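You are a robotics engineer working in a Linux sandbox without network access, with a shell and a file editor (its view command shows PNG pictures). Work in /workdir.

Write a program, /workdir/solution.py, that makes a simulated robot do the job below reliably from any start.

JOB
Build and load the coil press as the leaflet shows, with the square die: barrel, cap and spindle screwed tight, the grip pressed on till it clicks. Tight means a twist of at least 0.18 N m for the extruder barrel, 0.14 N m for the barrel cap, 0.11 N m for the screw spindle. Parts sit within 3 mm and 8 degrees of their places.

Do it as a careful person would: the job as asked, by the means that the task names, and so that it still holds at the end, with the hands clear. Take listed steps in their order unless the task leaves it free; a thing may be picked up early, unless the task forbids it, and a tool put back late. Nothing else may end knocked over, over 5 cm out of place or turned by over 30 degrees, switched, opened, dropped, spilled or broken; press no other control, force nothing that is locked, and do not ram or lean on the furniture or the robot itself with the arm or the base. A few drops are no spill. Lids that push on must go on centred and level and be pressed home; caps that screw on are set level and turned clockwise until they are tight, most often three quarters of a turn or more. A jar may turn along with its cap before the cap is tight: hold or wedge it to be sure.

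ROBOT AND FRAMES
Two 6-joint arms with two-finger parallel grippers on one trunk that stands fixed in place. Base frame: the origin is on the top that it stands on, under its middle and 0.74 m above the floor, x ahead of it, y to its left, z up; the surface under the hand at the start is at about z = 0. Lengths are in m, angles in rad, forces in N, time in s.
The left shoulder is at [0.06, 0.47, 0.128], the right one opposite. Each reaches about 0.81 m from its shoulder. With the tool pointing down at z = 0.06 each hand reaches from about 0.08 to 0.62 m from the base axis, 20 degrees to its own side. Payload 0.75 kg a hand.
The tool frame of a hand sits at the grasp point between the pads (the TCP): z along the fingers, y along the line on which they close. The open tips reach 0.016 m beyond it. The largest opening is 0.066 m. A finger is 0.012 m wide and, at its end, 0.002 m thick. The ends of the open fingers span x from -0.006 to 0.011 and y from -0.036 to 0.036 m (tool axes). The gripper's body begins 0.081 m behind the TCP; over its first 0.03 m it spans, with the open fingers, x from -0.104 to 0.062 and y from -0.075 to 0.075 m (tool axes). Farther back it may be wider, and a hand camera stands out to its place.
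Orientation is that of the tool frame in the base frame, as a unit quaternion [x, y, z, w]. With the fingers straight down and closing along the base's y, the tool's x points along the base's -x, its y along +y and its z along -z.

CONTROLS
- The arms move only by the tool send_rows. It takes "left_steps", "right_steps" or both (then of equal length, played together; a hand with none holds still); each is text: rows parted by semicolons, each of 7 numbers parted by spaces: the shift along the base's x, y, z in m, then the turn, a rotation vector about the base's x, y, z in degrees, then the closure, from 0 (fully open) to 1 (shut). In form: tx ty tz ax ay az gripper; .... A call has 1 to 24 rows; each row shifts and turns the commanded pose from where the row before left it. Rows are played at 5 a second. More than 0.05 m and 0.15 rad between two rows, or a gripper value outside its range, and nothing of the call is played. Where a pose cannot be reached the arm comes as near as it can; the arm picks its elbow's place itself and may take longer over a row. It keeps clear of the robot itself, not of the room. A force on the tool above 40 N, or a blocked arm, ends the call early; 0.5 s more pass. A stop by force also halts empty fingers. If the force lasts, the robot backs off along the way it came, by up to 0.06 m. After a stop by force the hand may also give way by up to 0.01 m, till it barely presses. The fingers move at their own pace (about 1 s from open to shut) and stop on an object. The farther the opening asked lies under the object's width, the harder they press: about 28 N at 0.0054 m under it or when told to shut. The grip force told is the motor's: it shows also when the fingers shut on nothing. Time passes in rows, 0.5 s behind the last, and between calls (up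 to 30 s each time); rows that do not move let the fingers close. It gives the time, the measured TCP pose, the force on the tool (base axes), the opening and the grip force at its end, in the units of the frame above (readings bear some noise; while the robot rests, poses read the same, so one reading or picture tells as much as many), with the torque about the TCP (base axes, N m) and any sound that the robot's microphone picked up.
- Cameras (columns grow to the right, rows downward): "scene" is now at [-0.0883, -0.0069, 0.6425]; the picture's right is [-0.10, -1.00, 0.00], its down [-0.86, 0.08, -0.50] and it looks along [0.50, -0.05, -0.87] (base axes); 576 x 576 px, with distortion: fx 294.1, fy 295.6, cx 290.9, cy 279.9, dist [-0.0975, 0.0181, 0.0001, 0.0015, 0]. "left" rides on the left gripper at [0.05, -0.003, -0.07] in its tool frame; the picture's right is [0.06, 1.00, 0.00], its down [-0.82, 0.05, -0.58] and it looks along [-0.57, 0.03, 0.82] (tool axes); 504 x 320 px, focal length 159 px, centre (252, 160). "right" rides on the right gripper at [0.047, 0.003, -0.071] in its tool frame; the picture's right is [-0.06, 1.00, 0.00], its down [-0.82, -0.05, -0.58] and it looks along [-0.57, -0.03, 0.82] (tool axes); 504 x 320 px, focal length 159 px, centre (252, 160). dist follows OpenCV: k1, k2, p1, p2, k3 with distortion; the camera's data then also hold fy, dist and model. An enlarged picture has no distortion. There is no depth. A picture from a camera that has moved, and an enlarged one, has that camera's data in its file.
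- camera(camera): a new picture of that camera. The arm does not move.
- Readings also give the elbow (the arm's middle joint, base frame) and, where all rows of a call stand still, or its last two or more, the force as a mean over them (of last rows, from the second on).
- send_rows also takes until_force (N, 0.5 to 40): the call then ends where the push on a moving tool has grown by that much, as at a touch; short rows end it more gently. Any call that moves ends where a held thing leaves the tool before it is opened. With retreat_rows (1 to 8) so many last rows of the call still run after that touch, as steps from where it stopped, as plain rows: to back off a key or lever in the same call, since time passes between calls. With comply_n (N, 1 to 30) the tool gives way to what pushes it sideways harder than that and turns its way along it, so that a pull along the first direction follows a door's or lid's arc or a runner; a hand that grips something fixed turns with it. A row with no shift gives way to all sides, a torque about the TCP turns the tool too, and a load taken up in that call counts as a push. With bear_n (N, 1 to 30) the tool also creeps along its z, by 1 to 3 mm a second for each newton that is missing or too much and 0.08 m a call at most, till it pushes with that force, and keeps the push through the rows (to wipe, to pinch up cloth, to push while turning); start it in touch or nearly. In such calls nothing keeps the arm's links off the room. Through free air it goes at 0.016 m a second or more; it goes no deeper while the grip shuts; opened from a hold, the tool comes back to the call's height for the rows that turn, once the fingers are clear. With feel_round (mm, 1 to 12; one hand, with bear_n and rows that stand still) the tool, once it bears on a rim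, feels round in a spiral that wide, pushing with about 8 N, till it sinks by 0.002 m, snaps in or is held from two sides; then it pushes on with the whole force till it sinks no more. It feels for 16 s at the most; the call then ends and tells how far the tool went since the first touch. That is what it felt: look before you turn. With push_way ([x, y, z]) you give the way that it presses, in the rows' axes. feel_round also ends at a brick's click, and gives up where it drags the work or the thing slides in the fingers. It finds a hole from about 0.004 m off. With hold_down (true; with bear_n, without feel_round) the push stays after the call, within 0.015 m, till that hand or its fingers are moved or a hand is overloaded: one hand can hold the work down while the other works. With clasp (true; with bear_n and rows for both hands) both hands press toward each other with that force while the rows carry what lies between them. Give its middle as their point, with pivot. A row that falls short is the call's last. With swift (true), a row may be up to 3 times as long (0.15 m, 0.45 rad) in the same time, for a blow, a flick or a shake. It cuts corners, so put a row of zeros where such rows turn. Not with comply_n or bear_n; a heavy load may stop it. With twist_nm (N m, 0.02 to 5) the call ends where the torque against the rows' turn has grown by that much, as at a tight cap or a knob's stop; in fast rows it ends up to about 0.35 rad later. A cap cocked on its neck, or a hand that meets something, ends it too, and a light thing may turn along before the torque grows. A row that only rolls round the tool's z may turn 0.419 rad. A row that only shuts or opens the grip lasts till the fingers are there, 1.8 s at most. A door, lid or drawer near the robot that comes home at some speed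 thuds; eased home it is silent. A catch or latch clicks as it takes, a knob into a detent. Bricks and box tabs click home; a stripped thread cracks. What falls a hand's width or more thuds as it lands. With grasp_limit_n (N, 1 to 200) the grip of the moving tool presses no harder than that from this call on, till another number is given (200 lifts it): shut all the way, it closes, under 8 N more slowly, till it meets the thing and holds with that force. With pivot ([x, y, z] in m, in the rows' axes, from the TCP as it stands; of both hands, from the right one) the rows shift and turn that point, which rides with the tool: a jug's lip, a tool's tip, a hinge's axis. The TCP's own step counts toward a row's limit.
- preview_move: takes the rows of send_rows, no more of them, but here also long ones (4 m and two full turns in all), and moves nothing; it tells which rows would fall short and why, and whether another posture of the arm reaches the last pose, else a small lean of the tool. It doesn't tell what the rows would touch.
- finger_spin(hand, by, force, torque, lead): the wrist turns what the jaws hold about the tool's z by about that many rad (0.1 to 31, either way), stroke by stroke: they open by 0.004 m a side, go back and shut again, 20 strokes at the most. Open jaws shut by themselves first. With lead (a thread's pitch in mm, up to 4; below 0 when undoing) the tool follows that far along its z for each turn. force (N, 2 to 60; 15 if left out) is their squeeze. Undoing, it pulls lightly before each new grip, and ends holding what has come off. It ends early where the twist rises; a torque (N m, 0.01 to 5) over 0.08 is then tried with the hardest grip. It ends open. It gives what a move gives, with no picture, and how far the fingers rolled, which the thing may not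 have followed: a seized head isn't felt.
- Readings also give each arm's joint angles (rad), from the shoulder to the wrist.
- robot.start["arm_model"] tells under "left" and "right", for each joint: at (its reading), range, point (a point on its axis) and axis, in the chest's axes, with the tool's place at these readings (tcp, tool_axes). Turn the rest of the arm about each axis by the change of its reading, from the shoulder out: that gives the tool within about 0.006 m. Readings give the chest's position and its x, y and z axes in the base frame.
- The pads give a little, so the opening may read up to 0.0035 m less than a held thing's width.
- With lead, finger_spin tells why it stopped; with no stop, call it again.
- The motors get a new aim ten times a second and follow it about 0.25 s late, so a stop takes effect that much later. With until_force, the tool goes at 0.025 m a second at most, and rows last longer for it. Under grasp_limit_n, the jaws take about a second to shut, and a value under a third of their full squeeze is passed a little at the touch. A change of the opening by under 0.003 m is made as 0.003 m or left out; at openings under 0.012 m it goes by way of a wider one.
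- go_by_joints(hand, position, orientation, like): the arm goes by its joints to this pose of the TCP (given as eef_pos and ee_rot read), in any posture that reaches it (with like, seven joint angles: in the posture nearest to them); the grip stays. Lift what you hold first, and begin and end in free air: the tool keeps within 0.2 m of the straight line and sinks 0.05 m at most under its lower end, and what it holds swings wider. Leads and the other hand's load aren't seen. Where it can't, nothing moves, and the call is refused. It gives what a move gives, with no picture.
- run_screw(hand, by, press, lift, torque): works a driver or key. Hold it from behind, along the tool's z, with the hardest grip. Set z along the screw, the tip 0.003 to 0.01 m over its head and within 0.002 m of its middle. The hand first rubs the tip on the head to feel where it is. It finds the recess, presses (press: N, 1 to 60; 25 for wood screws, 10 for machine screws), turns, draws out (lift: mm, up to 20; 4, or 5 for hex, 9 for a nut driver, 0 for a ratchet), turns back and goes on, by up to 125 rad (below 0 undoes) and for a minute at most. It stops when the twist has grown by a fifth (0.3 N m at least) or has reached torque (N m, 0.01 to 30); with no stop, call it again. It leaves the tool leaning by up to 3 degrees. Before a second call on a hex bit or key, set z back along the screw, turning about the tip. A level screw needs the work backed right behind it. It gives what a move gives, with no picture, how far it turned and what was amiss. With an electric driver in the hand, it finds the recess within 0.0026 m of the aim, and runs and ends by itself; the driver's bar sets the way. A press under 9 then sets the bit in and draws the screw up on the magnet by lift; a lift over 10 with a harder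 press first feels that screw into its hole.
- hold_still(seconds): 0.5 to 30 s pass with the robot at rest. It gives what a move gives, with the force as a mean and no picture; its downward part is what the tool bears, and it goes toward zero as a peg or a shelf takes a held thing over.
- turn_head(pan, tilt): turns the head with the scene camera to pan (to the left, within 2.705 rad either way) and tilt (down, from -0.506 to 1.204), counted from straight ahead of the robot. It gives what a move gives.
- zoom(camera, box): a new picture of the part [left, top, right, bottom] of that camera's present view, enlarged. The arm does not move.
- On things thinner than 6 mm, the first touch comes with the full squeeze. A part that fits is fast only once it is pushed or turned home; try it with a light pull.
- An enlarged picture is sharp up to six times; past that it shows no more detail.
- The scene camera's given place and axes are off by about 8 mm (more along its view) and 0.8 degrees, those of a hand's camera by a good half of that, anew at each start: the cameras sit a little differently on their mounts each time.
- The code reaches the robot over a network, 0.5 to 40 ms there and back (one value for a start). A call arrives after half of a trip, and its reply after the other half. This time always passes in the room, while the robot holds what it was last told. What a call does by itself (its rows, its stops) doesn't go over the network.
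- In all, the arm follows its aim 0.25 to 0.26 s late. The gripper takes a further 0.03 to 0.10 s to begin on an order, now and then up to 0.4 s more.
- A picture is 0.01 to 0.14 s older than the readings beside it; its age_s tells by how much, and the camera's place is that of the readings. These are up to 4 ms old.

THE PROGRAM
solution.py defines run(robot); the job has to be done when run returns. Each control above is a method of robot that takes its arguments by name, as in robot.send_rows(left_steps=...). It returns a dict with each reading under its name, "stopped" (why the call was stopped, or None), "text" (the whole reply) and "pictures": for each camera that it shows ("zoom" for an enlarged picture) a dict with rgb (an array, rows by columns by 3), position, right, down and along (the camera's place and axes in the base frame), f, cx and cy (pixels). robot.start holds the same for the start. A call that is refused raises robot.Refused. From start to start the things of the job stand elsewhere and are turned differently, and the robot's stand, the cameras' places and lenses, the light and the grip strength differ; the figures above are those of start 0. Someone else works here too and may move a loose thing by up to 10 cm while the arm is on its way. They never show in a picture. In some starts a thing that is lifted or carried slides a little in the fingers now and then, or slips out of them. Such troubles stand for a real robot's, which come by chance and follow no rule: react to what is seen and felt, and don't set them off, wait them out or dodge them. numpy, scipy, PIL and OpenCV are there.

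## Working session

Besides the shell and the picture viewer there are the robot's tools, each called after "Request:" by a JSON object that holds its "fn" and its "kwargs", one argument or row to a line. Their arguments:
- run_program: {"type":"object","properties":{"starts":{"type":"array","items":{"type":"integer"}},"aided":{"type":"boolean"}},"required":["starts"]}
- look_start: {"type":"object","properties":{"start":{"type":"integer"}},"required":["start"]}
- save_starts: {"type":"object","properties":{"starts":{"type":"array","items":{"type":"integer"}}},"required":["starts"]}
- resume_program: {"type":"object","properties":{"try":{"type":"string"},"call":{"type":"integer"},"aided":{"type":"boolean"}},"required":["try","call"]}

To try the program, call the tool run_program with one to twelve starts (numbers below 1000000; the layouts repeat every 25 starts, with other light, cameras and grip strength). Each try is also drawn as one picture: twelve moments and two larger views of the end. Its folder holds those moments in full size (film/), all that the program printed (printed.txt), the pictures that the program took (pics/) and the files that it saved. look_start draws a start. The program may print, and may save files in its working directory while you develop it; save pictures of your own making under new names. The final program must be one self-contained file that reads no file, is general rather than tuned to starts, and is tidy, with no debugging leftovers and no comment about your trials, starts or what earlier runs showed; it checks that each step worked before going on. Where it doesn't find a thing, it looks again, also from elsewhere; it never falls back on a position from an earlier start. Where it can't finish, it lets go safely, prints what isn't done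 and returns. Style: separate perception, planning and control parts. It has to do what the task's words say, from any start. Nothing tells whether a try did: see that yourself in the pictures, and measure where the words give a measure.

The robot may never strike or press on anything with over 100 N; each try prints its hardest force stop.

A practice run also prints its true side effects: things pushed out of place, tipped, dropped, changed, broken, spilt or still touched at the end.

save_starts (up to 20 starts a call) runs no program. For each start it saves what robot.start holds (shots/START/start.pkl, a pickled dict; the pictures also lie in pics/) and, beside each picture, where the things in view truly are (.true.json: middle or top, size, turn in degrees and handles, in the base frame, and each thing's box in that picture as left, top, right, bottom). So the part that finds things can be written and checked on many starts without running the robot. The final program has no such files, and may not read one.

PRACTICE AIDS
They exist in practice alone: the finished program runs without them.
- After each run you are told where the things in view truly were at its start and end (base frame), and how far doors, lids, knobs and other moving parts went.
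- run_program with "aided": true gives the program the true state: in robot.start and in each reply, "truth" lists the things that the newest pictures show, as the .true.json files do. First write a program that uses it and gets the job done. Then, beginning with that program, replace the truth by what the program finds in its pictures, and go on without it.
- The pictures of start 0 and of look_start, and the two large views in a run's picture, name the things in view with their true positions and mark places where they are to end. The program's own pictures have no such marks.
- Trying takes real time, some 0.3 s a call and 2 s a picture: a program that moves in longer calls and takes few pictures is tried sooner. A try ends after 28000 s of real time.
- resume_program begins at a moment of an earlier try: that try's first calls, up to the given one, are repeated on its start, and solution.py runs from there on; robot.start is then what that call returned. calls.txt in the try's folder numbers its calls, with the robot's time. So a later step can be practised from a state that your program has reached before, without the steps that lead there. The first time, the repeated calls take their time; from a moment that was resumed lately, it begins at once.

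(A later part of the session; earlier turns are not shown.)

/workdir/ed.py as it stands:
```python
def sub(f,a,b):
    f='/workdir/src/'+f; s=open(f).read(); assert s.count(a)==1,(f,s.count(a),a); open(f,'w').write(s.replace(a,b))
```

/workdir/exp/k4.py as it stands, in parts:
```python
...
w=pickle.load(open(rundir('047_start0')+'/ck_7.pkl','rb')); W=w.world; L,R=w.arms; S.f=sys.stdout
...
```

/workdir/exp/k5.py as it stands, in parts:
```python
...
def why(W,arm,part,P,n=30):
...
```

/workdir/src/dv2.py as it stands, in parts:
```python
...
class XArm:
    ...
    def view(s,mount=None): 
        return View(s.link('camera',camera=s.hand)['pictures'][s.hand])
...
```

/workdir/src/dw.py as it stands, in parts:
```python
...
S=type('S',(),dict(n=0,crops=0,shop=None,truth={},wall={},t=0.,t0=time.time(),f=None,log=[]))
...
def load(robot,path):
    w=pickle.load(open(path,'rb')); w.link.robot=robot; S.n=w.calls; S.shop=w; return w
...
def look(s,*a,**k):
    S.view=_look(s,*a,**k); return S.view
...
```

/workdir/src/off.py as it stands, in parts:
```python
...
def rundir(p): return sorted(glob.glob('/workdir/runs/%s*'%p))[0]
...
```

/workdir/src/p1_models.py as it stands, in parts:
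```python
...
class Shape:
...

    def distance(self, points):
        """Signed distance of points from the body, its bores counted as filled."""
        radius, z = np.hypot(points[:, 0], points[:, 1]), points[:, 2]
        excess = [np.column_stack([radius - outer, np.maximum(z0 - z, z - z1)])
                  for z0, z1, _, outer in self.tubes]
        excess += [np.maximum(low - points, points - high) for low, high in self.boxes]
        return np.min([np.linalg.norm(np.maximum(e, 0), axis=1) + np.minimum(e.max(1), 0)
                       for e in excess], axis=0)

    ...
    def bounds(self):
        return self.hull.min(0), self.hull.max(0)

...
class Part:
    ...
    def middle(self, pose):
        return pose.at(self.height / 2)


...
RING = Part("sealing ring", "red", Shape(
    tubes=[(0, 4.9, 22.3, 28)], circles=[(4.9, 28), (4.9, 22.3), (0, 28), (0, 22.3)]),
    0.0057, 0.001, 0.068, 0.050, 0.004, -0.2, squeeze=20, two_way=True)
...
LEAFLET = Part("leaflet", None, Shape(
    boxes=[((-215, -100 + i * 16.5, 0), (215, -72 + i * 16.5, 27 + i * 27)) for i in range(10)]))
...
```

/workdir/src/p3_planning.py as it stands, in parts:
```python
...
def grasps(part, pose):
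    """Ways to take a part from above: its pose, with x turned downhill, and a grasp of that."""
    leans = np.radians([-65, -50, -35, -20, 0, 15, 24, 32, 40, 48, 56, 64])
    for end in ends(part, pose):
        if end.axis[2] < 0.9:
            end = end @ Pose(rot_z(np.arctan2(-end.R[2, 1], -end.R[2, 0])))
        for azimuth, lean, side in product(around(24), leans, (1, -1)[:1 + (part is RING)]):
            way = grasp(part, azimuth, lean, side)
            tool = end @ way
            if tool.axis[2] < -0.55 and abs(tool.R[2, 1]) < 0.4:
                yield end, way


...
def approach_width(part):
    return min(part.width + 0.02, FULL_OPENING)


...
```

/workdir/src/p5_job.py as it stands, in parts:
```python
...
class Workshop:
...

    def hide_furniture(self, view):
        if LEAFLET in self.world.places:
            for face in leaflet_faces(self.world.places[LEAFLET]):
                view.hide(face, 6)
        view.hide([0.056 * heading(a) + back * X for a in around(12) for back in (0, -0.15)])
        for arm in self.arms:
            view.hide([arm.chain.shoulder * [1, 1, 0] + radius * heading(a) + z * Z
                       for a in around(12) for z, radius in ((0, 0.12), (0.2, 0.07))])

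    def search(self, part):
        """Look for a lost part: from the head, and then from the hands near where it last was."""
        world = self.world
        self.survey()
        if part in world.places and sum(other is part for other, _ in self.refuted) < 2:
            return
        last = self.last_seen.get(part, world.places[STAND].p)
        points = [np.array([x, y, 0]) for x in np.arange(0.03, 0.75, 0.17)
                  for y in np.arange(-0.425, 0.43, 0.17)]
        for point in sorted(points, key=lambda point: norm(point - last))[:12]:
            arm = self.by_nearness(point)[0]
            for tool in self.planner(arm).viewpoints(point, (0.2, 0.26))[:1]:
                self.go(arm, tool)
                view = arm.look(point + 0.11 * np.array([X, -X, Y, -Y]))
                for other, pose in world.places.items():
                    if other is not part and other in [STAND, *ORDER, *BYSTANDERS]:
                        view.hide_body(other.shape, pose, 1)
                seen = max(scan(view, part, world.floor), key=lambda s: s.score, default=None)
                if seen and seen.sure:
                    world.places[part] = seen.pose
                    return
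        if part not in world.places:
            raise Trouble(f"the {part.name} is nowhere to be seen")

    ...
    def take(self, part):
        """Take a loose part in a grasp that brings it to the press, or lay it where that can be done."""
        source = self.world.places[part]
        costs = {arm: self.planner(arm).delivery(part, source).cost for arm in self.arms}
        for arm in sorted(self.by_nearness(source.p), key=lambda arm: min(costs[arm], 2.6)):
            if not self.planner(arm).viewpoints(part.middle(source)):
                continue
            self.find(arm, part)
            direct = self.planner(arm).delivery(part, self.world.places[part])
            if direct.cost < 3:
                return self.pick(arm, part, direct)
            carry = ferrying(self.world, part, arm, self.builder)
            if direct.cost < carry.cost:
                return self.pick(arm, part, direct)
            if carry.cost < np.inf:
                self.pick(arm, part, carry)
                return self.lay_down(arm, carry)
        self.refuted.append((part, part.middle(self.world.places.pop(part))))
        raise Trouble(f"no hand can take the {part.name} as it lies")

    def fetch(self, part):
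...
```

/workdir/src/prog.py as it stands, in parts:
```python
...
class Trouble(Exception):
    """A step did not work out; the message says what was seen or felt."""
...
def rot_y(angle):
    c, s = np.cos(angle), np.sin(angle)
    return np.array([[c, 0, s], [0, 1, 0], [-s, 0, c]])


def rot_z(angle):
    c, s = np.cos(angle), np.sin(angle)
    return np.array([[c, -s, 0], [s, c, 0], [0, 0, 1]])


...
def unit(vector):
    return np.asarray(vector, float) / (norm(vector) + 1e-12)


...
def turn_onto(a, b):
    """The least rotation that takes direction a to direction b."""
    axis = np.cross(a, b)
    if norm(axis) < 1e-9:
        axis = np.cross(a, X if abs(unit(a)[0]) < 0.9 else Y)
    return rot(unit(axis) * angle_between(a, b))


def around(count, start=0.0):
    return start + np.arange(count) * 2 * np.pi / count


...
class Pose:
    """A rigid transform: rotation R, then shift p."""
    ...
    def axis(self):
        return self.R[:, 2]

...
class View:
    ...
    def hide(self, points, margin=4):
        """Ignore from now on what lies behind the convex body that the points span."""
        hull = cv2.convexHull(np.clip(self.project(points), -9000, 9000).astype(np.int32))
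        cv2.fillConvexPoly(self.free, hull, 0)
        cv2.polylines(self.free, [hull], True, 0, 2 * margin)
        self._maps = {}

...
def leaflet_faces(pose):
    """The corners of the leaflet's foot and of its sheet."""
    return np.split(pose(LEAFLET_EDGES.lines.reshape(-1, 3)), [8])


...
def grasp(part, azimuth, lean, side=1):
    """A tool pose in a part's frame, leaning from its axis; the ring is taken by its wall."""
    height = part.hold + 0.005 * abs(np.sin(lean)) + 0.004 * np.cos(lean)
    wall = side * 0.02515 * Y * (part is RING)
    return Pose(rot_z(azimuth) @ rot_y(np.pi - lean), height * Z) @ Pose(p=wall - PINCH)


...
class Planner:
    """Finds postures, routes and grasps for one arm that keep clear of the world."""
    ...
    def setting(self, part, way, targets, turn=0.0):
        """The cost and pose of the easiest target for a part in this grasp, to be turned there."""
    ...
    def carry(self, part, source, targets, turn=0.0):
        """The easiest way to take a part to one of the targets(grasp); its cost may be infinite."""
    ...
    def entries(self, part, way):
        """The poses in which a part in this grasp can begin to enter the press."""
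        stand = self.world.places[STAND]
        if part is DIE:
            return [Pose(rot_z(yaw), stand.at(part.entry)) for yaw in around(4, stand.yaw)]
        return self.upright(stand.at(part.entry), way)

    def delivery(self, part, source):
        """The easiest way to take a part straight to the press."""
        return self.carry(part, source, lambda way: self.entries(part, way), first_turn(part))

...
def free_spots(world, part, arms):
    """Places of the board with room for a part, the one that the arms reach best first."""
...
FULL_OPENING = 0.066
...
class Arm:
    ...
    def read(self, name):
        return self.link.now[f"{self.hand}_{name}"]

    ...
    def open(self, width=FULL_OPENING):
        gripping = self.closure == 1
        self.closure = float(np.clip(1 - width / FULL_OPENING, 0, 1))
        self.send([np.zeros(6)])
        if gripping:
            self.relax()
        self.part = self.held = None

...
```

```bash
cd /workdir; cat src/p6_build.py; cat src/dw.py; cat mk.sh tr.sh
```

```text
# ======================================================================================
# The job
# ======================================================================================

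TRIMS = np.array([(0, 0), (2, 0), (-2, 0), (0, 1.3), (0, -1.3)]) / 1000    # ahead and aside


class Job:
    """Builds the press on its stand, one part after the other."""

    def __init__(self, shop):
        self.shop, self.world = shop, shop.world

    @property
    def stand(self):
        return self.world.places[STAND]

    def build(self):
        for part in ORDER:
            self.install(part)
            self.world.built.append(part)
            self.world.move_press(self.stand)
            print(f"The {part.name} is in place.")

    def install(self, part):
        """Bring a part to its seat, taking up the work again wherever a trouble has left it."""
        on_press = False
        for _ in range(10):
            try:
                if not on_press:
                    self.deliver(self.shop.fetch(part), part)
                    on_press = True
                if self.complete(part):
                    return
                on_press = False
            except Trouble as trouble:
                print(f"Trouble: {trouble}.")
                on_press = on_press or self.recover(part)
        raise Trouble(f"the {part.name} could not be built in")

    def recover(self, part):
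        """After a trouble on the way; returns whether the part may have come down on the press."""
        for arm in self.shop.arms:
            try:
                if arm.part:
                    self.shop.check_load(arm)
            except Trouble as trouble:
                print(f"Trouble: {trouble}.")
        lost = part not in self.world.places and not any(arm.part for arm in self.shop.arms)
        return lost and norm((self.shop.last_seen.get(part, Z) - self.stand.p)[:2]) < 0.04

    def find_press(self, arm, tool, level):
        """Measure the press afresh at a level over its foot, from near a tool pose."""
        shape, stand = self.world.press(), self.stand
        vantages = self.shop.planner(arm).vantages(tool, shape, stand, stand.at(level - 0.012)[2])
        for radius, vantage in zip((0.008, 0.03), vantages[::3]):
            self.shop.go(arm, vantage)
            seen = self.shop.sight(arm, STAND, [stand], radius, shape, UPRIGHT)
            if seen.edges > 0.45:
                return self.world.move_press(Pose(stand.R, seen.pose.at(level) - level * Z))
        if arm.part:
            self.shop.put_aside(arm)
        self.shop.survey()
        raise Trouble("the press was not where it had stood")

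    def inspect(self, arm, part, guesses, radius, doubt=CLOSE):
        """A sighting of a part on the press, its pose given in the stand's frame."""
        height = self.stand.inv(guesses[0].p)[2]
        below = [(other.shape, other.seat - height) for other in [STAND, *self.world.built]]
        seen = self.shop.sight(arm, part, guesses, radius, stacked([(part.shape, 0)], below), doubt)
        pose = max(ends(part, seen.pose), key=lambda end: end.axis[2])
        return replace(seen, pose=self.stand.inv @ pose)

    def line_up(self, arm, part):
        """Hold the part just over the press; returns the tool pose at which it enters."""
        planner = self.shop.planner(arm)
        way = arm.held.inv
        cost, target = planner.setting(part, way, planner.entries(part, way), first_turn(part))
        if cost == np.inf:
            self.shop.put_aside(arm)
            raise Trouble(f"the {part.name} sat awry in the fingers")
        self.find_press(arm, target @ way, part.entry)
        target = Pose(target.R, self.stand.at(part.entry))
        self.shop.go(arm, (target @ way).shifted(0.02 * Z))
        self.shop.check_load(arm)
        return arm.carrying(target, target @ way)

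    def lead_in(self, arm, part, level, trim):
        """Dip the part's low edge in, slide it on until that touches, then set it level."""
        foot = level(arm.held.p)
        ahead = unit((level(PINCH) - foot) * [1, 1, 0]) if part is RING else heading(bearing(level))
        if arm.chain.strain(level.turned(rot(part.tip * np.cross(Z, ahead)), foot)) == np.inf:
            ahead = -ahead
        aside = np.cross(Z, ahead)
        shift, slide = trim[0] * ahead + trim[1] * aside, 0.0025 * abs(np.sign(part.tip)) * ahead
        tilted = level.turned(rot(part.tip * aside), foot).shifted(shift)
        over, push = tilted.shifted(0.01 * Z - slide), -min(0.4 * part.squeeze, 3) * Z
        arm.line(over, 0.006)
        arm.settle(over, arm.held.p, 0.0008, 0.003, 0.03, tries=6)
        arm.line(tilted.shifted(-slide), 0.002, force=push)
        arm.line(tilted.shifted(-0.001 * Z + slide), 0.001, force=push)
        if part is RING:    # the finger inside it meets the boss, so it is let go a little aslant
            level = level.turned(rot(0.55 * part.tip * aside), foot).shifted(0.3 * slide)
        down = level.shifted(shift + 0.4 * slide - part.sink * Z)
        arm.line(down, 0.003, force=push / 2)
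        if part.thread:
            arm.swing(down.shifted(-0.4 * slide), self.stand.p, -first_turn(part), force=push / 2)

    def deliver(self, arm, part):
        """Bring the held part into the press, try anew where it stays on the rim, and let go."""
        for trim in TRIMS:
            self.lead_in(arm, part, self.line_up(arm, part), trim)
            seen = self.inspect(arm, part, [arm.load], 0.004, FREE)
            pose = seen.pose if seen.edges > 0.45 else self.stand.inv @ arm.load
            if is_hooked(pose) if part is RING else has_entered(part, pose):
                if part is GRIP and not any(arm.bear_down(force) for force in (20, 24, 28)):
                    break
                self.world.places[part] = self.stand @ pose
                return self.shop.let_go(arm, part)
            print(f"The {part.name} stayed on the rim.")
            if part.thread:
                arm.swing(arm.pose, self.stand.p, first_turn(part), force=Z)
            arm.line(arm.pose.shifted(0.025 * Z), 0.005)
            self.shop.check_load(arm)
        arm.line(arm.pose.shifted(0.03 * Z), 0.005)
        self.shop.put_aside(arm)
        raise Trouble(f"the {part.name} would not go in")

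    def complete(self, part):
        """Tighten and check a part that was left on the press; false if it has to be taken anew."""
        arm = self.shop.builder
        arm.open()
        pose = self.examine(arm, part)
        if pose and part.thread and has_entered(part, pose):
            pose = self.screw(arm, part, pose.p[2])
        if pose and is_seated(part, pose):
            return True
        print(f"The {part.name} is not in its seat.")
        self.world.places.pop(part, None)
        if pose:
            self.world.places[part] = self.stand @ pose
        return False

    def examine(self, arm, part):
        """The pose of a part in or on the press in the stand's frame, or None if it is not there."""
        planner, top = self.shop.planner(arm), self.stand.at(part.entry)
        if part in (RED_PLUG, WHITE_PLUG, PISTON):
            tools = planner.overviews(top)
        else:
            tools = planner.viewpoints(self.stand.at(part.seat + part.height / 2), (0.06, 0.1))
        heights = np.arange(part.seat, part.entry, 0.004) if part.thread or part is RING else [part.seat]
        for tool in distinct(arm.chain, tools, 2):
            self.shop.go(arm, tool)
            within = self.inspect(arm, part, [Pose(self.stand.R, self.stand.at(height))
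                                              for height in heights], 0.003)
            if within.score > 0.55:
                return within.pose
            upon = self.inspect(arm, part, attitudes(part, top + part.height / 2 * Z), 0.015, FREE)
            seen = max(within, upon, key=lambda seen: seen.score)
            if seen.sure:
                return seen.pose
        return None

    def screw(self, arm, part, height):
        """Turn a part down stroke by stroke until it is tight; returns its pose on the stand."""
        thread, squeeze, drags = part.thread, part.thread.squeeze, []
        self.world.places[part] = Pose(p=self.stand.at(height))
        lean, first, angle = self.shop.planner(arm).stroke(part, self.world.places[part])
        way, lead = grasp(part, first, lean), thread.pitch * angle / (2 * np.pi)
        self.shop.go(arm, way.shifted(self.stand.at(height + part.height - part.hold + 0.02)))
        arm.line(way.shifted(self.stand.at(height)))
        pose, idle = self.gauge(arm, part, height), 0
        while idle < 3:
            height = pose.p[2]
            count = int(np.clip((height - part.seat) / lead, 2, 4))
            for done in range(count):
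                start = way.shifted(self.stand.at(max(height - done * lead, part.seat)))
                drags.append(self.stroke(arm, part, start, angle, lead, squeeze, 1.5 + 2 * idle))
            pose = self.gauge(arm, part, max(height - count * lead, part.seat))
            twist = np.mean(drags[-2:]) - np.median(drags[:5])
            stalled = height - pose.p[2] < 0.3 * count * lead
            if stalled and is_seated(part, pose):
                if twist > 1.15 * thread.tight or idle:
                    print(f"The {part.name} stopped turning under a twist of {twist:.2f} N m.")
                    break
                squeeze *= 1.2
            idle = idle + 1 if stalled else 0
        self.shop.let_go(arm, part)
        return pose

    def stroke(self, arm, part, start, angle, lead, squeeze, push):
        """Grip, turn clockwise, open and swing back; returns the mean torque against the turn."""
        def turned(share):
            return start.turned(rot_z(-share * angle), axis).shifted(-share * lead * Z)

        axis, torques = self.stand.p, []
        arm.settle(start, aside=0.002, height=0.0025, tilt=0.05, tries=3)
        arm.shut(squeeze)
        for done, share in ((0, 0.6), (0.6, 0.4)):
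            arm.swing(turned(done), axis, -share * angle, share * lead, force=-push * Z)
            torques.append(arm.read("moment")[2])
        arm.open(min(part.width + 0.014, FULL_OPENING))
        arm.swing(turned(1), axis, angle)
        return float(np.mean(torques))

    def gauge(self, arm, part, height):
        """Measure a screwed part between the open fingers, and keep the press's place up to date."""
        seen = self.inspect(arm, part, [Pose(p=self.stand.at(height + more))
                                        for more in (0, 0.002, -0.002)], 0.004)
        if seen.edges < 0.4:
            self.shop.let_go(arm, part)
            raise Trouble(f"the {part.name} is out of sight")
        drift = 0.6 * seen.pose.at(part.hold) * [1, 1, 0]
        self.world.move_press(self.stand @ Pose(p=drift))
        self.world.places[part] = Pose(p=self.stand.at(seen.pose.p[2]))
        return seen.pose.shifted(-drift)


def has_entered(part, pose):
    """Whether a part's whole foot, posed in the stand's frame, is past the rim that takes it."""
    radius = 0.005 if part in (SPINDLE, GRIP) else part.shape.bounds[1][0]
    highest = pose.p[2] + 0.5 * radius * np.sin(angle_between(pose.axis, Z))
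    return highest < part.entry - (0.0005 if part is DIE else 0.0015) and norm(pose.p[:2]) < 0.008


def is_hooked(pose):
    """Whether the held ring, posed in the stand's frame, hangs round the boss with its far side."""
    lowest = pose.p[2] - 0.023 * np.sin(angle_between(pose.axis, Z))
    return lowest < RING.entry - 0.001 and norm(pose.p[:2]) < 0.003


def is_seated(part, pose):
    """Whether a pose in the stand's frame is the part's place; the barrel pushes the ring home."""
    if part is RING:
        return has_entered(part, pose)
    if part in (RED_PLUG, WHITE_PLUG):
        return pose.p[2] < part.entry - part.height
    square = part is not DIE or abs(wrap(pose.yaw, np.pi / 2)) < np.radians(5)
    return (square and abs(pose.p[2] - part.seat) < 0.002 and norm(pose.p[:2]) < 0.003
            and angle_between(pose.axis, Z) < np.radians(6))


def retreat(shop):
    """Put down whatever is still held and take both hands out of the way."""
    for step, arm in product((shop.put_aside, shop.park), shop.arms):
        try:
            if arm.part or step == shop.park:
                step(arm)
        except Trouble as trouble:
            print(f"Trouble: {trouble}.")


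def run(robot):
    shop = Workshop(robot)
    try:
        for pan in (0, 0.15, -0.15):
            try:
                shop.set_up(pan)
                break
            except Trouble as trouble:
                print(f"Trouble: {trouble}.")
        else:
            raise Trouble("the work place could not be made out")
        Job(shop).build()
        print("The coil press is built and loaded.")
    except Trouble as trouble:
        missing = ", ".join(part.name for part in ORDER if part not in shop.world.built)
        print(f"Stopped: {trouble}. Not built in: {missing}.")
    retreat(shop)
"""Practice wrapper round prog: traces to a file, crops, checkpoints."""
from dv import *
import prog, copyreg, traceback, builtins
S=type('S',(),dict(n=0,crops=0,shop=None,truth={},wall={},t=0.,t0=time.time(),f=None,log=[]))
def say(*a):
    if S.f is None: S.f=open('trace.txt','a',buffering=1)
    builtins.print('#%d t%.0f'%(S.n,S.t),*a,file=S.f)
def pr(*a):
    say('>>',*a); builtins.print('#%d'%S.n,*a)
prog.print=pr
def tdict(r):
    t=r.get('truth')
    if t is None: return {}
    return {x['name']:x for x in (t['things'] if isinstance(t,dict) else t)}
_call=Link.__call__
def call(s,control,**k):
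    w=time.time()
    try: r=_call(s,control,**k)
    finally: S.n+=1
    S.wall[control]=S.wall.get(control,np.zeros(3))+[1,time.time()-w,sum(v.count(';')+1 for a,v in k.items() if 'steps' in a)]
    S.t=r.get('t',S.t); S.truth.update(tdict(r)); S.fresh=tdict(r)
    S.log.append((control,k,{a:b for a,b in r.items() if a not in('pictures','truth')}))
    if r.get('stopped'): say('STOP',r['stopped'][:160])
    if control=='send_rows':
        h=[l for l in r['text'].split('\n') if 'heard' in l or 'short' in l]
        if h: say('TEXT',h)
    return r
Link.__call__=call
STATIC={**{p.name:p for p in vars(prog).values() if isinstance(p,Part)},**{'rails '+k.name:p for k,p in RAILS.items()}}
def getpart(n): return STATIC[n]
def mkpart(d): return Part(**d)
def redpart(p):
    for k,v in STATIC.items():
        if v is p: return getpart,(k,)
    return mkpart,(dict(vars(p)),)
copyreg.pickle(Part,redpart)
def save(w,tag):
    r=w.link.robot; w.link.robot=None; w.calls=S.n
    pickle.dump(w,open('ck_%s.pkl'%tag,'wb')); w.link.robot=r; say('checkpoint',tag,'call',S.n)
def load(robot,path):
    w=pickle.load(open(path,'rb')); w.link.robot=robot; S.n=w.calls; S.shop=w; return w
def trace(cls,name,f,before=None):
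    o=getattr(cls,name)
    def g(s,*a,**k):
        if before: before(s,*a,**k)
        t=time.process_time(); r=o(s,*a,**k)
        if f: f(s,r,time.process_time()-t,*a,**k)
        return r
    setattr(cls,name,g)
def mm(p): return '[%s]'%' '.join('%.1f'%(1000*v) for v in p)
def pp(P): return mm(P.p)+'(%.2f %.2f %.2f)'%tuple(P.axis)
def tr(name):
    t=getattr(S,'fresh',{}).get(name)
    if not t: return ''
    s=S.truth.get('extruder stand'); 
    rel=np.array(t['centre'])-[*s['centre'][:2],s['foot_top_z'][0]] if s and 'foot_top_z' in s else np.array(t['centre'])
    return 'TRUE mid-stand %s y%.0f t%.0f'%(mm(rel),t['yaw'],t['tilt'])
def keep(im,txt):
    os.makedirs('c',exist_ok=True)
    if im.shape[1]<504: im=cv2.copyMakeBorder(im,0,0,0,504-im.shape[1],0)
    cv2.putText(im,'%d #%d %s'%(S.crops,S.n,txt),(3,13),0,0.45,(0,255,255),1,cv2.LINE_AA); cv2.imwrite('c/%03d.jpg'%S.crops,im); S.crops+=1
_look=Arm.look
def look(s,*a,**k):
    S.view=_look(s,*a,**k); return S.view
Arm.look=look
def on_sight(s,r,t,arm,part,guesses,radius,shape=None,doubt=None):
    v=S.view; shape=shape or part.shape
    os.makedirs('v',exist_ok=True)
    pickle.dump(dict(jpg=cv2.imencode('.png',v.rgb)[1],f=v.f,centre=v.centre,pose=v.pose,free=np.packbits(v.free),part=part,guesses=guesses,radius=radius,shape=shape,doubt=doubt,result=r),open('v/%03d.pkl'%S.crops,'wb'))
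    st=s.world.places[STAND]
    say(' c%d'%S.crops,arm.hand[0],part.name[-12:],pp(r.pose),'e%.2f c%.2f s%.2f'%(r.edges,r.colour,r.score),'d',mm(part.middle(r.pose)-part.middle(guesses[0])),'%.1fs'%t,
        *(('mid-stand',mm(part.middle(r.pose)-st.p),tr(part.name)) if tr(part.name) else ()))
    keep(draw(v,shape,r.pose,k=320/v.rgb.shape[0]),'%s e%.2f c%.2f s%.2f'%(part.name,r.edges,r.colour,r.score))
trace(Workshop,'sight',on_sight)
def on_survey(s,r,t):
    for p,P in s.world.places.items():
        if p.name not in('cloths','camera mast','rails'): say('  place',p.name,pp(P),'yaw %.0f'%np.degrees(P.yaw))
    say('survey %.1fs'%t); v=S.table; im=v.rgb[:,:,::-1].copy(); im[v.free==0]=im[v.free==0]*.7
    for p,P in s.world.places.items():
        if p in ORDER+BYSTANDERS+[STAND,BOARD]: draw(v,p.shape,P,im,1)
    cv2.imwrite('survey%d.jpg'%S.n,im)
trace(Workshop,'survey',on_survey)
_over=prog.overhead
def over(*a,**k):
    S.table=_over(*a,**k); return S.table
prog.overhead=over
trace(Workshop,'calibrate',lambda s,r,t,arm: say('calibrated',arm.hand,np.degrees(arm.offsets),mm(arm.shift)))
trace(Workshop,'pick',lambda s,r,t,arm,part,c: say('picked held',pp(arm.held),'op',arm.opening),
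      lambda s,arm,part,c: say('PICK',arm.hand[0],part.name,'cost %.1f lean %.0f tool'%(c.cost,np.degrees(np.arcsin(-c.grasp.R[2,0]))),np.round((c.source@c.grasp).axis,2),'->',pp(c.target)))
trace(Workshop,'check_load',lambda s,r,t,arm: say('held',pp(arm.held),'op',arm.opening))
trace(Workshop,'lay_down',None,lambda s,arm,c: say('LAY',arm.hand[0],arm.part.name,pp(c.target)))
trace(Workshop,'search',None,lambda s,part: say('SEARCH',part.name))
trace(Workshop,'set_up',lambda s,r,t,pan: save(s,'setup'))
trace(Arm,'shut',lambda s,r,t,n: say('shut',n,'op %.1f F %.0f'%(s.opening*1000,s.read('finger_force'))) if not S.quiet else 0)
S.quiet=False
def on_follow(s,r,t,path,*a,**k):
    if S.lead and s.part:
        st=S.shop.world.places[STAND]; say('    foot',mm(s.load.p-st.p),'aim',mm((s.chain.forward(path[-1])@s.held).p-st.p),'tilt %.2f'%angle_between(s.load.axis,Z),'F',np.round(s.read('wrist_force')).astype(int))
S.lead=False
trace(Arm,'follow',on_follow)
def on_lead(s,r,t,arm,part,level,trim): say('led in',mm(arm.load.p-s.stand.p),'tilt %.2f'%angle_between(arm.load.axis,Z),'F',np.round(arm.read('wrist_force')),'op %.1f'%(arm.opening*1000))
trace(Job,'lead_in',on_lead,lambda s,arm,part,level,trim: say('LEAD',arm.hand[0],part.name,'lean %.0f'%np.degrees(angle_between(level.axis,-Z)),'stretch %.2f'%arm.chain.stretch(level),mm(trim)))
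trace(Job,'lead_in',lambda *a: setattr(S,'lead',False),lambda *a: setattr(S,'lead',True))
trace(Job,'inspect',lambda s,r,t,arm,part,*a,**k: say('  on press',pp(r.pose),'yaw %.0f'%np.degrees(r.pose.yaw)))
def b_stroke(*a): S.quiet=True
def on_stroke(s,r,t,arm,part,start,angle,lead,squeeze,push):
    S.quiet=False; L=[x[2] for x in S.log[-4:-2]]
    say('stroke %.0f deg N%.0f Mz'%(np.degrees(angle),squeeze),*['%.2f'%x[arm.hand+'_moment'][2] for x in L],'op %.1f F%.0f'%(L[0][arm.hand+'_opening']*1000,L[0][arm.hand+'_finger_force']))
trace(Job,'stroke',on_stroke,b_stroke)
trace(Job,'install',None,lambda s,part: (save(s.shop,str(ORDER.index(part))),say('=====',part.name,'wall %.0f'%(time.time()-S.t0))))
trace(Planner,'delivery',lambda s,r,t,part,src: say('  delivery',s.arm.hand[0],'cost %.1f %.1fs'%(r.cost,t)) if not S.quiet else 0)
_f=prog.ferrying
def ferry2(*a):
    t=time.process_time(); S.quiet=True; r=_f(*a); S.quiet=False; say('  ferry',a[2].hand,'%.1f s cost %.1f'%(time.process_time()-t,r.cost)); return r
prog.ferrying=ferry2
trace(Workshop,'__init__',lambda s,r,t,robot: setattr(S,'shop',s))
def guarded(f):
    try: f()
    except Exception:
        say(traceback.format_exc()); builtins.print(traceback.format_exc()[-900:])
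    finally:
        say('end wall %.0f cpu %.0f'%(time.time()-S.t0,time.process_time()),S.wall); pickle.dump(({},S.log),open('log.pkl','wb'))
def full(robot): guarded(lambda: prog.run(robot))
def resume(robot,path,upto=9):
    def go():
        w=load(robot,path); keep_all=list(ORDER); job=Job(w)
        try:
            for part in ORDER[len(w.world.built):upto]:
                job.install(part); w.world.built.append(part); w.world.move_press(job.stand); pr('The',part.name,'is in place.')
        except Trouble as e: pr('Stopped',e)
        save(w,'end')
        if upto==9: retreat(w)
    guarded(go)
#!/bin/bash
# mk.sh            -> dev wrapper for a full run;  mk.sh RUN TAG [upto] -> resume wrapper
cd /workdir; python build.py
if [ -z "$1" ]; then
printf "import sys; sys.path.insert(0,'/workdir/src')\nimport dw\ndef run(robot): dw.full(robot)\n" > solution.py
else
d=$(ls -d /workdir/runs/$1* | head -1)
printf "import sys; sys.path.insert(0,'/workdir/src')\nimport dw\ndef run(robot): dw.resume(robot,'$d/ck_$2.pkl',${3:-9})\n" > solution.py
basename $d; grep "checkpoint $2 " $d/trace.txt
fi
#!/bin/bash
# tr.sh RUNPREFIX from to [grep -v pattern]
d=$(ls -d /workdir/runs/$1* | head -1)
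awk -F'[# ]' -v a=$2 -v b=$3 '$2>=a && $2<=b' $d/trace.txt | grep -v -E "${4:-zzzz}" | sed -E 's/ t[0-9]+ / /; s/ [0-9.]+s mid-stand/ m/; s/TRUE mid-stand/T/; s/-0\.00/0/g; s/0\.00/0/g; s/1\.00/1/g' | cut -c1-175
```

```bash
cd /workdir; cat exp/k4.py exp/k5.py; ls runs/047_start0 | head -40; cat src/off.py
```

```text
import sys; sys.path.insert(0,'/workdir/src')
from off import *
w=pickle.load(open(rundir('047_start0')+'/ck_7.pkl','rb')); W=w.world; L,R=w.arms; S.f=sys.stdout
for i in (95,96,97,98):
    v,d=getview('047_start0',i); t=time.time(); s=locate(v,SPINDLE.shape,'steel',d['guesses'],d['radius']); P=W.rested(SPINDLE,s.pose,v.pose.p,.002)
    print(pp(s.pose),pp(P),'%.2f %.2f %.1fs'%(s.edges,s.score,time.time()-t)); W.places[SPINDLE]=P
    c=prog.ferrying(W,SPINDLE,L,R)
    pl=Planner(W,L); ok=[(e,g) for e,g in grasps(SPINDLE,P) if pl.has_room(SPINDLE,e@g)]; print(len(ok),len(list(grasps(SPINDLE,P))))
for i in range(28,36):
    v,d=getview('047_start3',i); s=locate(v,BARREL.shape,'steel',d['guesses'],d['radius']); print('%.2f %.2f'%(s.edges,s.score),end=' | ')
import sys; sys.path.insert(0,'/workdir/src')
from off import *
def why(W,arm,part,P,n=30):
    pl=Planner(W,arm); hand=np.vstack([hand_spheres(approach_width(part)), hand_spheres(part.width)[:16]])
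    for e,g in list(grasps(part,P))[:n]:
        t=e@g; sp=arm_spheres(arm.chain,arm.chain.inverse(t),hand); o=[]
        for th,Q in W.places.items():
            if th is not part:
                d=th.shape.distance(Q.inv(sp[:,:3]))-sp[:,3]
                if d.min()<.002: o.append('%s %.0f@%d'%(th.name[-6:],d.min()*1000,d.argmin()))
        z=(sp[:,2]-sp[:,3]); print('lean %.0f'%np.degrees(np.arcsin(-g.R[2,0])),np.round(t.axis,2),'strain %.1f'%arm.chain.strain(t),'z %.0f@%d'%(z.min()*1000,z.argmin()),*o)
if __name__=='__main__':
    w=pickle.load(open(rundir('047_start0')+'/ck_7.pkl','rb')); W=w.world; L,R=w.arms
    ax=unit([-.86,.51,.12]); why(W,L,SPINDLE,Pose(turn_onto(Z,ax),[.4848,.2658,.007]))
c
calls.txt
ck_0.pkl
ck_1.pkl
ck_2.pkl
ck_3.pkl
ck_4.pkl
ck_5.pkl
ck_6.pkl
ck_7.pkl
ck_setup.pkl
film
film.png
log.pkl
pics
printed.txt
solution.py
survey18.jpg
survey777.jpg
survey789.jpg
survey803.jpg
survey817.jpg
survey831.jpg
survey845.jpg
survey899.jpg
survey937.jpg
survey974.jpg
trace.txt
v
"""Offline replay of saved views."""
from dw import *
def rundir(p): return sorted(glob.glob('/workdir/runs/%s*'%p))[0]
def getview(run,i):
    d=pickle.load(open(rundir(run)+'/v/%03d.pkl'%i,'rb')); rgb=cv2.imdecode(d['jpg'],1)
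    v=View(dict(rgb=rgb,f=d['f'],cx=d['centre'][0]+.5,cy=d['centre'][1]+.5),d['pose']); v.free=np.unpackbits(d['free'])[:v.free.size].reshape(v.free.shape)
    return v,d
def picview(f):
    j=json.load(open(f[:-4]+'.json')); j['rgb']=cv2.imread(f)[:,:,::-1].copy(); return j
```

View /workdir/start0/pics/000_scene.png

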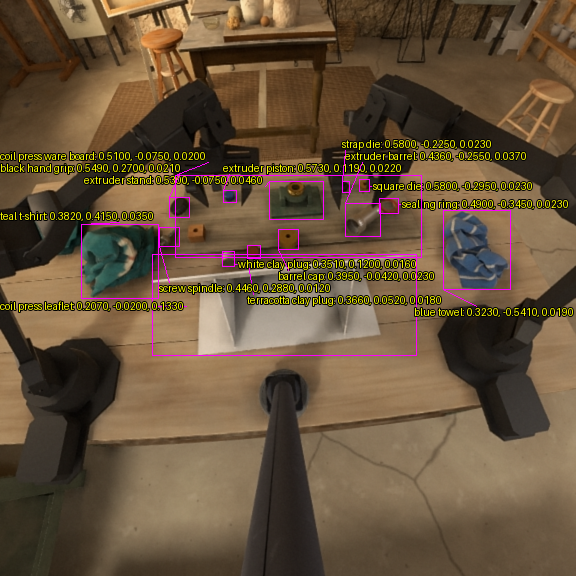

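```bash
cd /workdir; python -c "
import cv2
im=cv2.imread('runs/047_start0/survey777.jpg'); print(im.shape)
cv2.imwrite('view/a.png',im[150:750,0:700])"; python exp/k5.py
```

```text
(1075, 1500, 3)
lean 32 [ 0.67 -0.4  -0.63] strain 0.8 z -15@56 cloths -30@68
lean 40 [ 0.59 -0.35 -0.73] strain inf z 5@56 cloths -20@68
lean 48 [ 0.5  -0.29 -0.82] strain inf z 8@0 cloths -10@43
lean 56 [ 0.39 -0.23 -0.89] strain 0.9 z 8@1 cloths -2@11
lean 64 [ 0.28 -0.17 -0.94] strain inf z 9@3 cloths -1@11
lean 32 [ 0.6  -0.52 -0.61] strain 0.4 z -20@56 cloths -44@68
lean 40 [ 0.51 -0.49 -0.71] strain 0.6 z -0@56 cloths -34@51
lean 48 [ 0.4  -0.46 -0.79] strain 0.6 z 1@3 cloths -27@68
lean 56 [ 0.29 -0.42 -0.86] strain 0.4 z 2@3 cloths -21@68
lean 64 [ 0.17 -0.37 -0.91] strain 0.2 z 2@3 cloths -16@68
lean -65 [ 0.39  0.04 -0.92] strain 0.1 z 2@7
lean -50 [ 0.57 -0.11 -0.81] strain 0.7 z 1@7
lean -35 [ 0.72 -0.25 -0.65] strain 1.0 z 1@7 cloths -9@150
lean -65 [ 0.27 -0.16 -0.95] strain 0.1 z 9@4 cloths 1@14
lean -50 [ 0.47 -0.28 -0.84] strain inf z 8@4 cloths -7@150
lean -35 [ 0.64 -0.38 -0.67] strain 1.1 z 8@5 cloths -27@150
lean -65 [ 0.15 -0.36 -0.92] strain 0.1 z 2@6 cloths -15@150
lean -50 [ 0.37 -0.45 -0.81] strain 0.5 z 1@6 cloths -25@150
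lean -35 [ 0.57 -0.51 -0.65] strain 0.6 z 1@6 cloths -40@150
lean 32 [ 0.74 -0.28 -0.61] strain inf z -20@60 cloths -16@56
lean 40 [ 0.68 -0.21 -0.71] strain 0.8 z -0@60 cloths -7@56
lean 48 [ 0.6  -0.13 -0.79] strain inf z 1@2
lean 56 [ 0.5  -0.05 -0.86] strain 0.6 z 2@2
lean 64 [ 0.4   0.03 -0.91] strain 0.5 z 2@2
```

View /workdir/view/a.png

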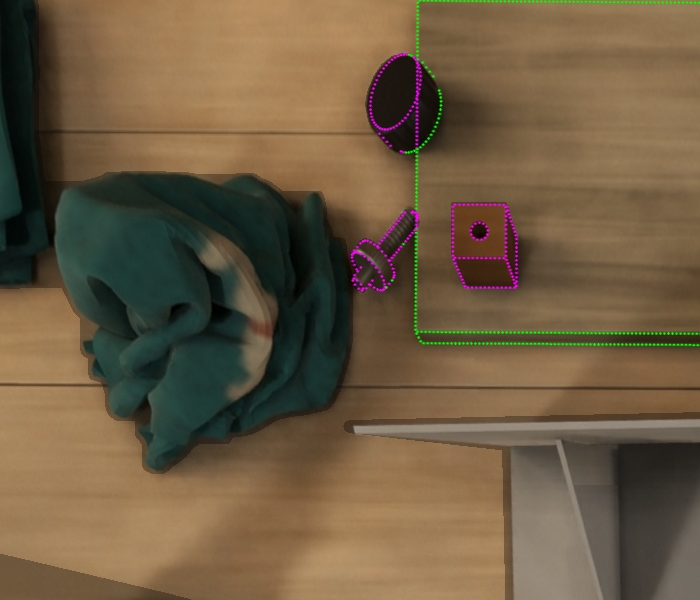

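```bash
cd /workdir; cat > /tmp/e.py <<'EOF'
from ed import sub
sub('p1_models.py','''    def distance(self, points):
        cells = np.clip((points[:, :2] / self.cell).astype(int), 0, np.subtract(self.beyond.shape, 1))
        beyond = self.beyond[cells[:, 0], cells[:, 1]]
        slope = 0.8 * (points[:, 2] - 0.012) + 0.6 * beyond
        return np.max([beyond + 0.003, slope, points[:, 2] - self.bounds[1][2]], axis=0)
''','''        self.give = 0.004       # how deep the hand may brush into them

    def distance(self, points):
        cells = np.clip((points[:, :2] / self.cell).astype(int), 0, np.subtract(self.beyond.shape, 1))
        beyond = self.beyond[cells[:, 0], cells[:, 1]]
        slope = 0.8 * (points[:, 2] - 0.015) + 0.6 * beyond
        return np.max([beyond, slope, points[:, 2] - self.bounds[1][2]], axis=0) + self.give
''')
sub('p1_models.py','''0.065])

        self.give''','''0.065])
        self.give''')
sub('p3_planning.py','''        if end.axis[2] < 0.9:
            end = end @ Pose(rot_z(np.arctan2(-end.R[2, 1], -end.R[2, 0])))
        for azimuth, lean, side in product(around(24), leans, (1, -1)[:1 + (part is RING)]):
''','''        if end.axis[2] < 0.9:
            end = end @ Pose(rot_z(np.arctan2(-end.R[2, 1], -end.R[2, 0])))
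        azimuths = around(24 if end.axis[2] > 0.75 else 72)
        for azimuth, lean, side in product(azimuths, leans, (1, -1)[:1 + (part is RING)]):
''')
sub('p3_planning.py','''    return min(part.width + 0.02, FULL_OPENING)''','''    return min(part.width + 0.016, FULL_OPENING)''')
sub('p5_job.py','''        self.refuted.append((part, part.middle(self.world.places.pop(part))))
        raise Trouble(f"no hand can take the {part.name} as it lies")
''','''        self.cloths.shape.give += 0.008
        if self.cloths.shape.give > 0.025:
            self.refuted.append((part, part.middle(self.world.places.pop(part))))
        raise Trouble(f"no hand can take the {part.name} as it lies")
''')
sub('p5_job.py','''                view = arm.look(point + 0.11 * np.array([X, -X, Y, -Y]))
''','''                view = arm.look(point + 0.11 * np.array([X, -X, Y, -Y]))
                self.hide_leaflet(view)
''')
sub('p5_job.py','''    def hide_furniture(self, view):
        if LEAFLET in self.world.places:
            for face in leaflet_faces(self.world.places[LEAFLET]):
                view.hide(face, 6)
''','''    def hide_leaflet(self, view):
        if LEAFLET in self.world.places:
            for face in leaflet_faces(self.world.places[LEAFLET]):
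                view.hide(face, 6)

    def hide_furniture(self, view):
        self.hide_leaflet(view)
''')
EOF
python /tmp/e.py; python build.py
python - <<'EOF'
import re
p='/workdir/src/dw.py'; s=open(p).read()
s=s.replace("S.n=w.calls; S.shop=w; return w","S.n=w.calls; S.shop=w; fix(w); return w")
s=s.replace("def load(robot,path):","def fix(w):\n    h=w.cloths.shape; h.bounds[1][2]=.065; h.give=getattr(h,'give',.004)\ndef load(robot,path):")
open(p,'w').write(s)
EOF
sed -i 's/W=w.world; L,R=w.arms; S.f/fix(w); W=w.world; L,R=w.arms; S.f/' exp/k4.py; python exp/k4.py
```

```text
[486.1 264.8 -0.6](-0.86 0.52 0.03) [484.8 265.8 11.0](-0.86 0.52 0.03) 0.63 0.57 0.7s
#0 t0   ferry left 5.6 s cost inf
2 66
[485.9 265.2 1.1](-0.85 0.52 0.06) [484.7 265.7 9.4](-0.85 0.52 0.06) 0.61 0.53 0.9s
#0 t0   ferry left 5.6 s cost inf
2 72
[486.3 264.8 0.5](-0.86 0.52 0.03) [484.9 265.6 10.9](-0.86 0.52 0.03) 0.63 0.55 0.9s
#0 t0   ferry left 5.6 s cost inf
2 68
[487.1 264.7 -0.1](-0.85 0.52 0.01) [485.1 265.6 11.9](-0.85 0.52 0.01) 0.63 0.57 0.9s
#0 t0   ferry left 6.0 s cost inf
2 61
0.43 0.40 | 0.38 0.36 | 0.42 0.41 | 0.44 0.40 | 0.44 0.42 | 0.33 0.32 | 0.42 0.42 | 0.39 0.35 | 
```

```bash
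cd /workdir; cat > exp/k6.py <<'EOF'
import sys; sys.path.insert(0,'/workdir/exp')
from k5 import *
w=pickle.load(open(rundir('047_start0')+'/ck_7.pkl','rb')); fix(w); W=w.world; L,R=w.arms
ax=unit([-.86,.52,.03]); why(W,L,SPINDLE,Pose(turn_onto(Z,ax),[.4848,.2658,.011]),70)
print(pp(W.places[BOARD]), pp(W.places[SPINDLE]))
EOF
python exp/k6.py; grep -i -A12 '"screw spindle"' shots/0/*scene*.true.json | tr -d ' \n' | head -c 600; ls shots/0 shots/0/pics
```

```text
lean 32 [ 0.71 -0.43 -0.55] strain 0.6 z -28@56 cloths -39@68
lean 40 [ 0.64 -0.39 -0.67] strain 0.8 z -9@56 cloths -27@68
lean 48 [ 0.55 -0.33 -0.76] strain inf z 7@2 cloths -17@68
lean 56 [ 0.46 -0.28 -0.85] strain inf z 7@2 cloths -5@43
lean 64 [ 0.35 -0.21 -0.91] strain 0.8 z 7@0 cloths 1@11
lean 32 [ 0.69 -0.47 -0.55] strain 0.4 z -30@56 cloths -43@68
lean 40 [ 0.61 -0.43 -0.66] strain 0.6 z -11@56 cloths -33@68
lean 48 [ 0.52 -0.39 -0.76] strain 0.8 z 4@3 cloths -22@68
lean 56 [ 0.42 -0.34 -0.84] strain 0.7 z 5@3 cloths -12@43
lean 64 [ 0.31 -0.28 -0.91] strain 0.5 z 5@3 cloths -4@43
lean 40 [ 0.58 -0.48 -0.66] strain 0.5 z -13@56 cloths -38@68
lean 48 [ 0.49 -0.45 -0.75] strain 0.7 z 2@3 cloths -28@68
lean 56 [ 0.38 -0.4  -0.83] strain 0.6 z 3@3 cloths -18@68
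lean 64 [ 0.27 -0.35 -0.9 ] strain 0.3 z 3@3 cloths -11@43
lean 40 [ 0.55 -0.53 -0.64] strain 0.4 z -14@56 cloths -44@68
lean 48 [ 0.45 -0.5  -0.74] strain 0.5 z 1@3 cloths -34@68
lean 56 [ 0.35 -0.46 -0.82] strain 0.5 z 1@3 cloths -26@68
lean 64 [ 0.23 -0.41 -0.88] strain 0.3 z 1@3 cloths -16@43
lean 40 [ 0.53 -0.57 -0.63] strain 0.3 z -16@56 cloths -48@68
lean 48 [ 0.42 -0.55 -0.72] strain 0.4 z -1@3 cloths -39@68
lean 56 [ 0.31 -0.52 -0.8 ] strain 0.3 z -1@3 cloths -33@68
lean 64 [ 0.19 -0.48 -0.86] strain 0.2 z -1@3 cloths -21@43
lean -65 [ 0.5   0.06 -0.86] strain 0.3 z -1@7
lean -50 [ 0.67 -0.1  -0.74] strain 0.7 z -1@7
lean -35 [ 0.79 -0.25 -0.56] strain 0.7 z -7@138 cloths -14@152
lean -65 [ 0.46 -0.   -0.89] strain 0.3 z 1@7
lean -50 [ 0.63 -0.15 -0.76] strain inf z 1@7
lean -35 [ 0.76 -0.29 -0.58] strain inf z -1@138 cloths -16@150
lean -65 [ 0.42 -0.07 -0.9 ] strain 0.3 z 3@7
lean -50 [ 0.6  -0.21 -0.77] strain inf z 2@7 cloths 1@150
lean -35 [ 0.74 -0.33 -0.59] strain inf z 2@7 cloths -21@150
lean -65 [ 0.38 -0.14 -0.92] strain 0.3 z 5@7
lean -50 [ 0.56 -0.26 -0.78] strain inf z 4@7 cloths -7@150
lean -35 [ 0.71 -0.37 -0.6 ] strain inf z 4@7 cloths -28@150
lean -65 [ 0.34 -0.2  -0.92] strain 0.3 z 7@5 cloths 1@14
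lean -50 [ 0.53 -0.32 -0.78] strain inf z 7@7 cloths -12@150
lean -35 [ 0.69 -0.41 -0.6 ] strain inf z 6@5 cloths -34@150
lean -65 [ 0.3  -0.27 -0.92] strain 0.3 z 5@6 cloths 1@14
lean -50 [ 0.5  -0.38 -0.78] strain 0.8 z 4@6 cloths -20@150
lean -35 [ 0.66 -0.46 -0.6 ] strain 0.7 z 4@6 cloths -39@150
lean -65 [ 0.26 -0.34 -0.9 ] strain 0.2 z 3@6 cloths -3@150
lean -50 [ 0.46 -0.43 -0.77] strain 0.7 z 2@6 cloths -26@150
lean -35 [ 0.63 -0.5  -0.59] strain 0.5 z 2@6 cloths -44@150
lean -65 [ 0.22 -0.41 -0.89] strain 0.1 z 1@6 cloths -10@150
lean -50 [ 0.43 -0.49 -0.76] strain 0.5 z 1@6 cloths -32@150
lean -35 [ 0.61 -0.54 -0.58] strain 0.4 z -1@150 cloths -47@150
lean -65 [ 0.18 -0.47 -0.86] strain 0.1 z -1@6 cloths -18@150
lean -50 [ 0.4  -0.55 -0.74] strain 0.4 z -1@6 cloths -38@150
lean -35 [ 0.59 -0.58 -0.56] strain 0.3 z -7@150 cloths -53@150
lean 40 [ 0.75 -0.2  -0.63] strain 0.6 z -16@60 cloths -12@56
lean 48 [ 0.69 -0.12 -0.72] strain 0.7 z -1@2
lean 56 [ 0.61 -0.03 -0.8 ] strain 0.6 z -1@2
lean 64 [ 0.51  0.05 -0.86] strain 0.4 z -1@2
lean 40 [ 0.73 -0.24 -0.64] strain 0.9 z -14@60 cloths -11@56
lean 48 [ 0.65 -0.17 -0.74] strain 0.9 z 1@2 cloths 1@56
lean 56 [ 0.57 -0.09 -0.82] strain 0.8 z 1@2
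lean 64 [ 0.47 -0.01 -0.88] strain 0.6 z 1@2
lean 40 [ 0.7  -0.29 -0.66] strain inf z -13@60 cloths -15@68
lean 48 [ 0.62 -0.22 -0.75] strain inf z 2@2 cloths -3@68
lean 56 [ 0.53 -0.15 -0.83] strain inf z 3@2
lean 64 [ 0.43 -0.08 -0.9 ] strain inf z 3@2
lean 32 [ 0.74 -0.39 -0.55] strain inf z -30@60 cloths -32@68
lean 40 [ 0.67 -0.34 -0.66] strain inf z -11@60 cloths -20@68
lean 48 [ 0.59 -0.28 -0.76] strain inf z 4@2 cloths -9@68
lean 56 [ 0.49 -0.21 -0.84] strain inf z 5@2 cloths 1@43
lean 64 [ 0.39 -0.15 -0.91] strain inf z 5@2
[513.1 -78.3 0.0](-0.00 -0.00 1.00) [-63.6 -269.5 7.7](0.01 -0.99 0.17)
shots/0:
pics
start.pkl

shots/0/pics:
000_left.json
000_left.png
000_left.true.json
000_right.json
000_right.png
000_right.true.json
000_scene.json
000_scene.png
000_scene.true.jsongrep: shots/0/*scene*.true.json: No such file or directory
```

```bash
cd /workdir; cat > exp/k6.py <<'EOF'
import sys; sys.path.insert(0,'/workdir/exp')
from k5 import *
w=pickle.load(open(rundir('047_start0')+'/ck_7.pkl','rb')); fix(w); W=w.world; L,R=w.arms; S.quiet=True
ax=unit([-.86,.52,.03]); W.places[SPINDLE]=Pose(turn_onto(Z,ax),[.4848,.2658,.011])
part=SPINDLE
mover, taker = Planner(W, L), Planner(W, R)
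spots = free_spots(W, part, [L,R]); print([mm(s) for s in spots])
level = Pose(rot_y(np.pi / 2), (-part.height / 2, 0, part.shape.bounds[1][0]))
for spot in spots[:4]:
    for yaw in around(12):
        rest=Pose(rot_z(yaw), spot) @ level
        print('%.1f/%.1f'%(mover.carry(part,W.places[part],lambda way:[rest]).cost,taker.delivery(part,rest).cost),end=' ')
    print()
print(mover.delivery(part,W.places[part]).cost)
for lean in (24,32,40,48,56,64,-50,-65):
    way=grasp(part,0,np.radians(lean))
    print(lean,taker.setting(part,way,taker.entries(part,way),1.)[0],mover.setting(part,way,mover.entries(part,way),1.)[0])
EOF
python exp/k6.py
```

```text
['[423.7 2.3 12.0]', '[424.1 62.3 12.0]', '[423.4 -37.7 12.0]', '[424.4 102.3 12.0]', '[464.2 82.0 12.0]', '[423.1 -77.7 12.0]', '[504.2 81.7 12.0]', '[422.9 -117.7 12.0]', '[544.2 81.5 12.0]', '[464.5 122.0 12.0]']
inf/inf 3.3/inf 1.6/inf 1.4/inf 1.3/inf 1.3/inf inf/inf inf/inf inf/1.6 inf/1.2 inf/inf inf/inf 
inf/inf 2.0/inf 1.4/inf 1.4/inf 1.3/inf 1.3/inf 1.4/inf inf/inf inf/1.7 inf/1.4 inf/inf inf/inf 
inf/inf inf/inf 2.1/inf 1.5/inf 1.3/inf inf/inf inf/inf inf/inf inf/1.6 inf/1.2 inf/inf inf/inf 
3.3/inf 1.6/inf 1.4/inf 1.4/inf 1.4/inf 1.3/inf 1.4/inf 1.4/inf inf/inf inf/2.3 inf/inf inf/inf 
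inf
24 inf inf
32 inf inf
40 inf inf
48 0.9025862532950752 inf
56 0.54265374717302 inf
64 0.8737907790006292 inf
-50 inf inf
-65 inf inf
```

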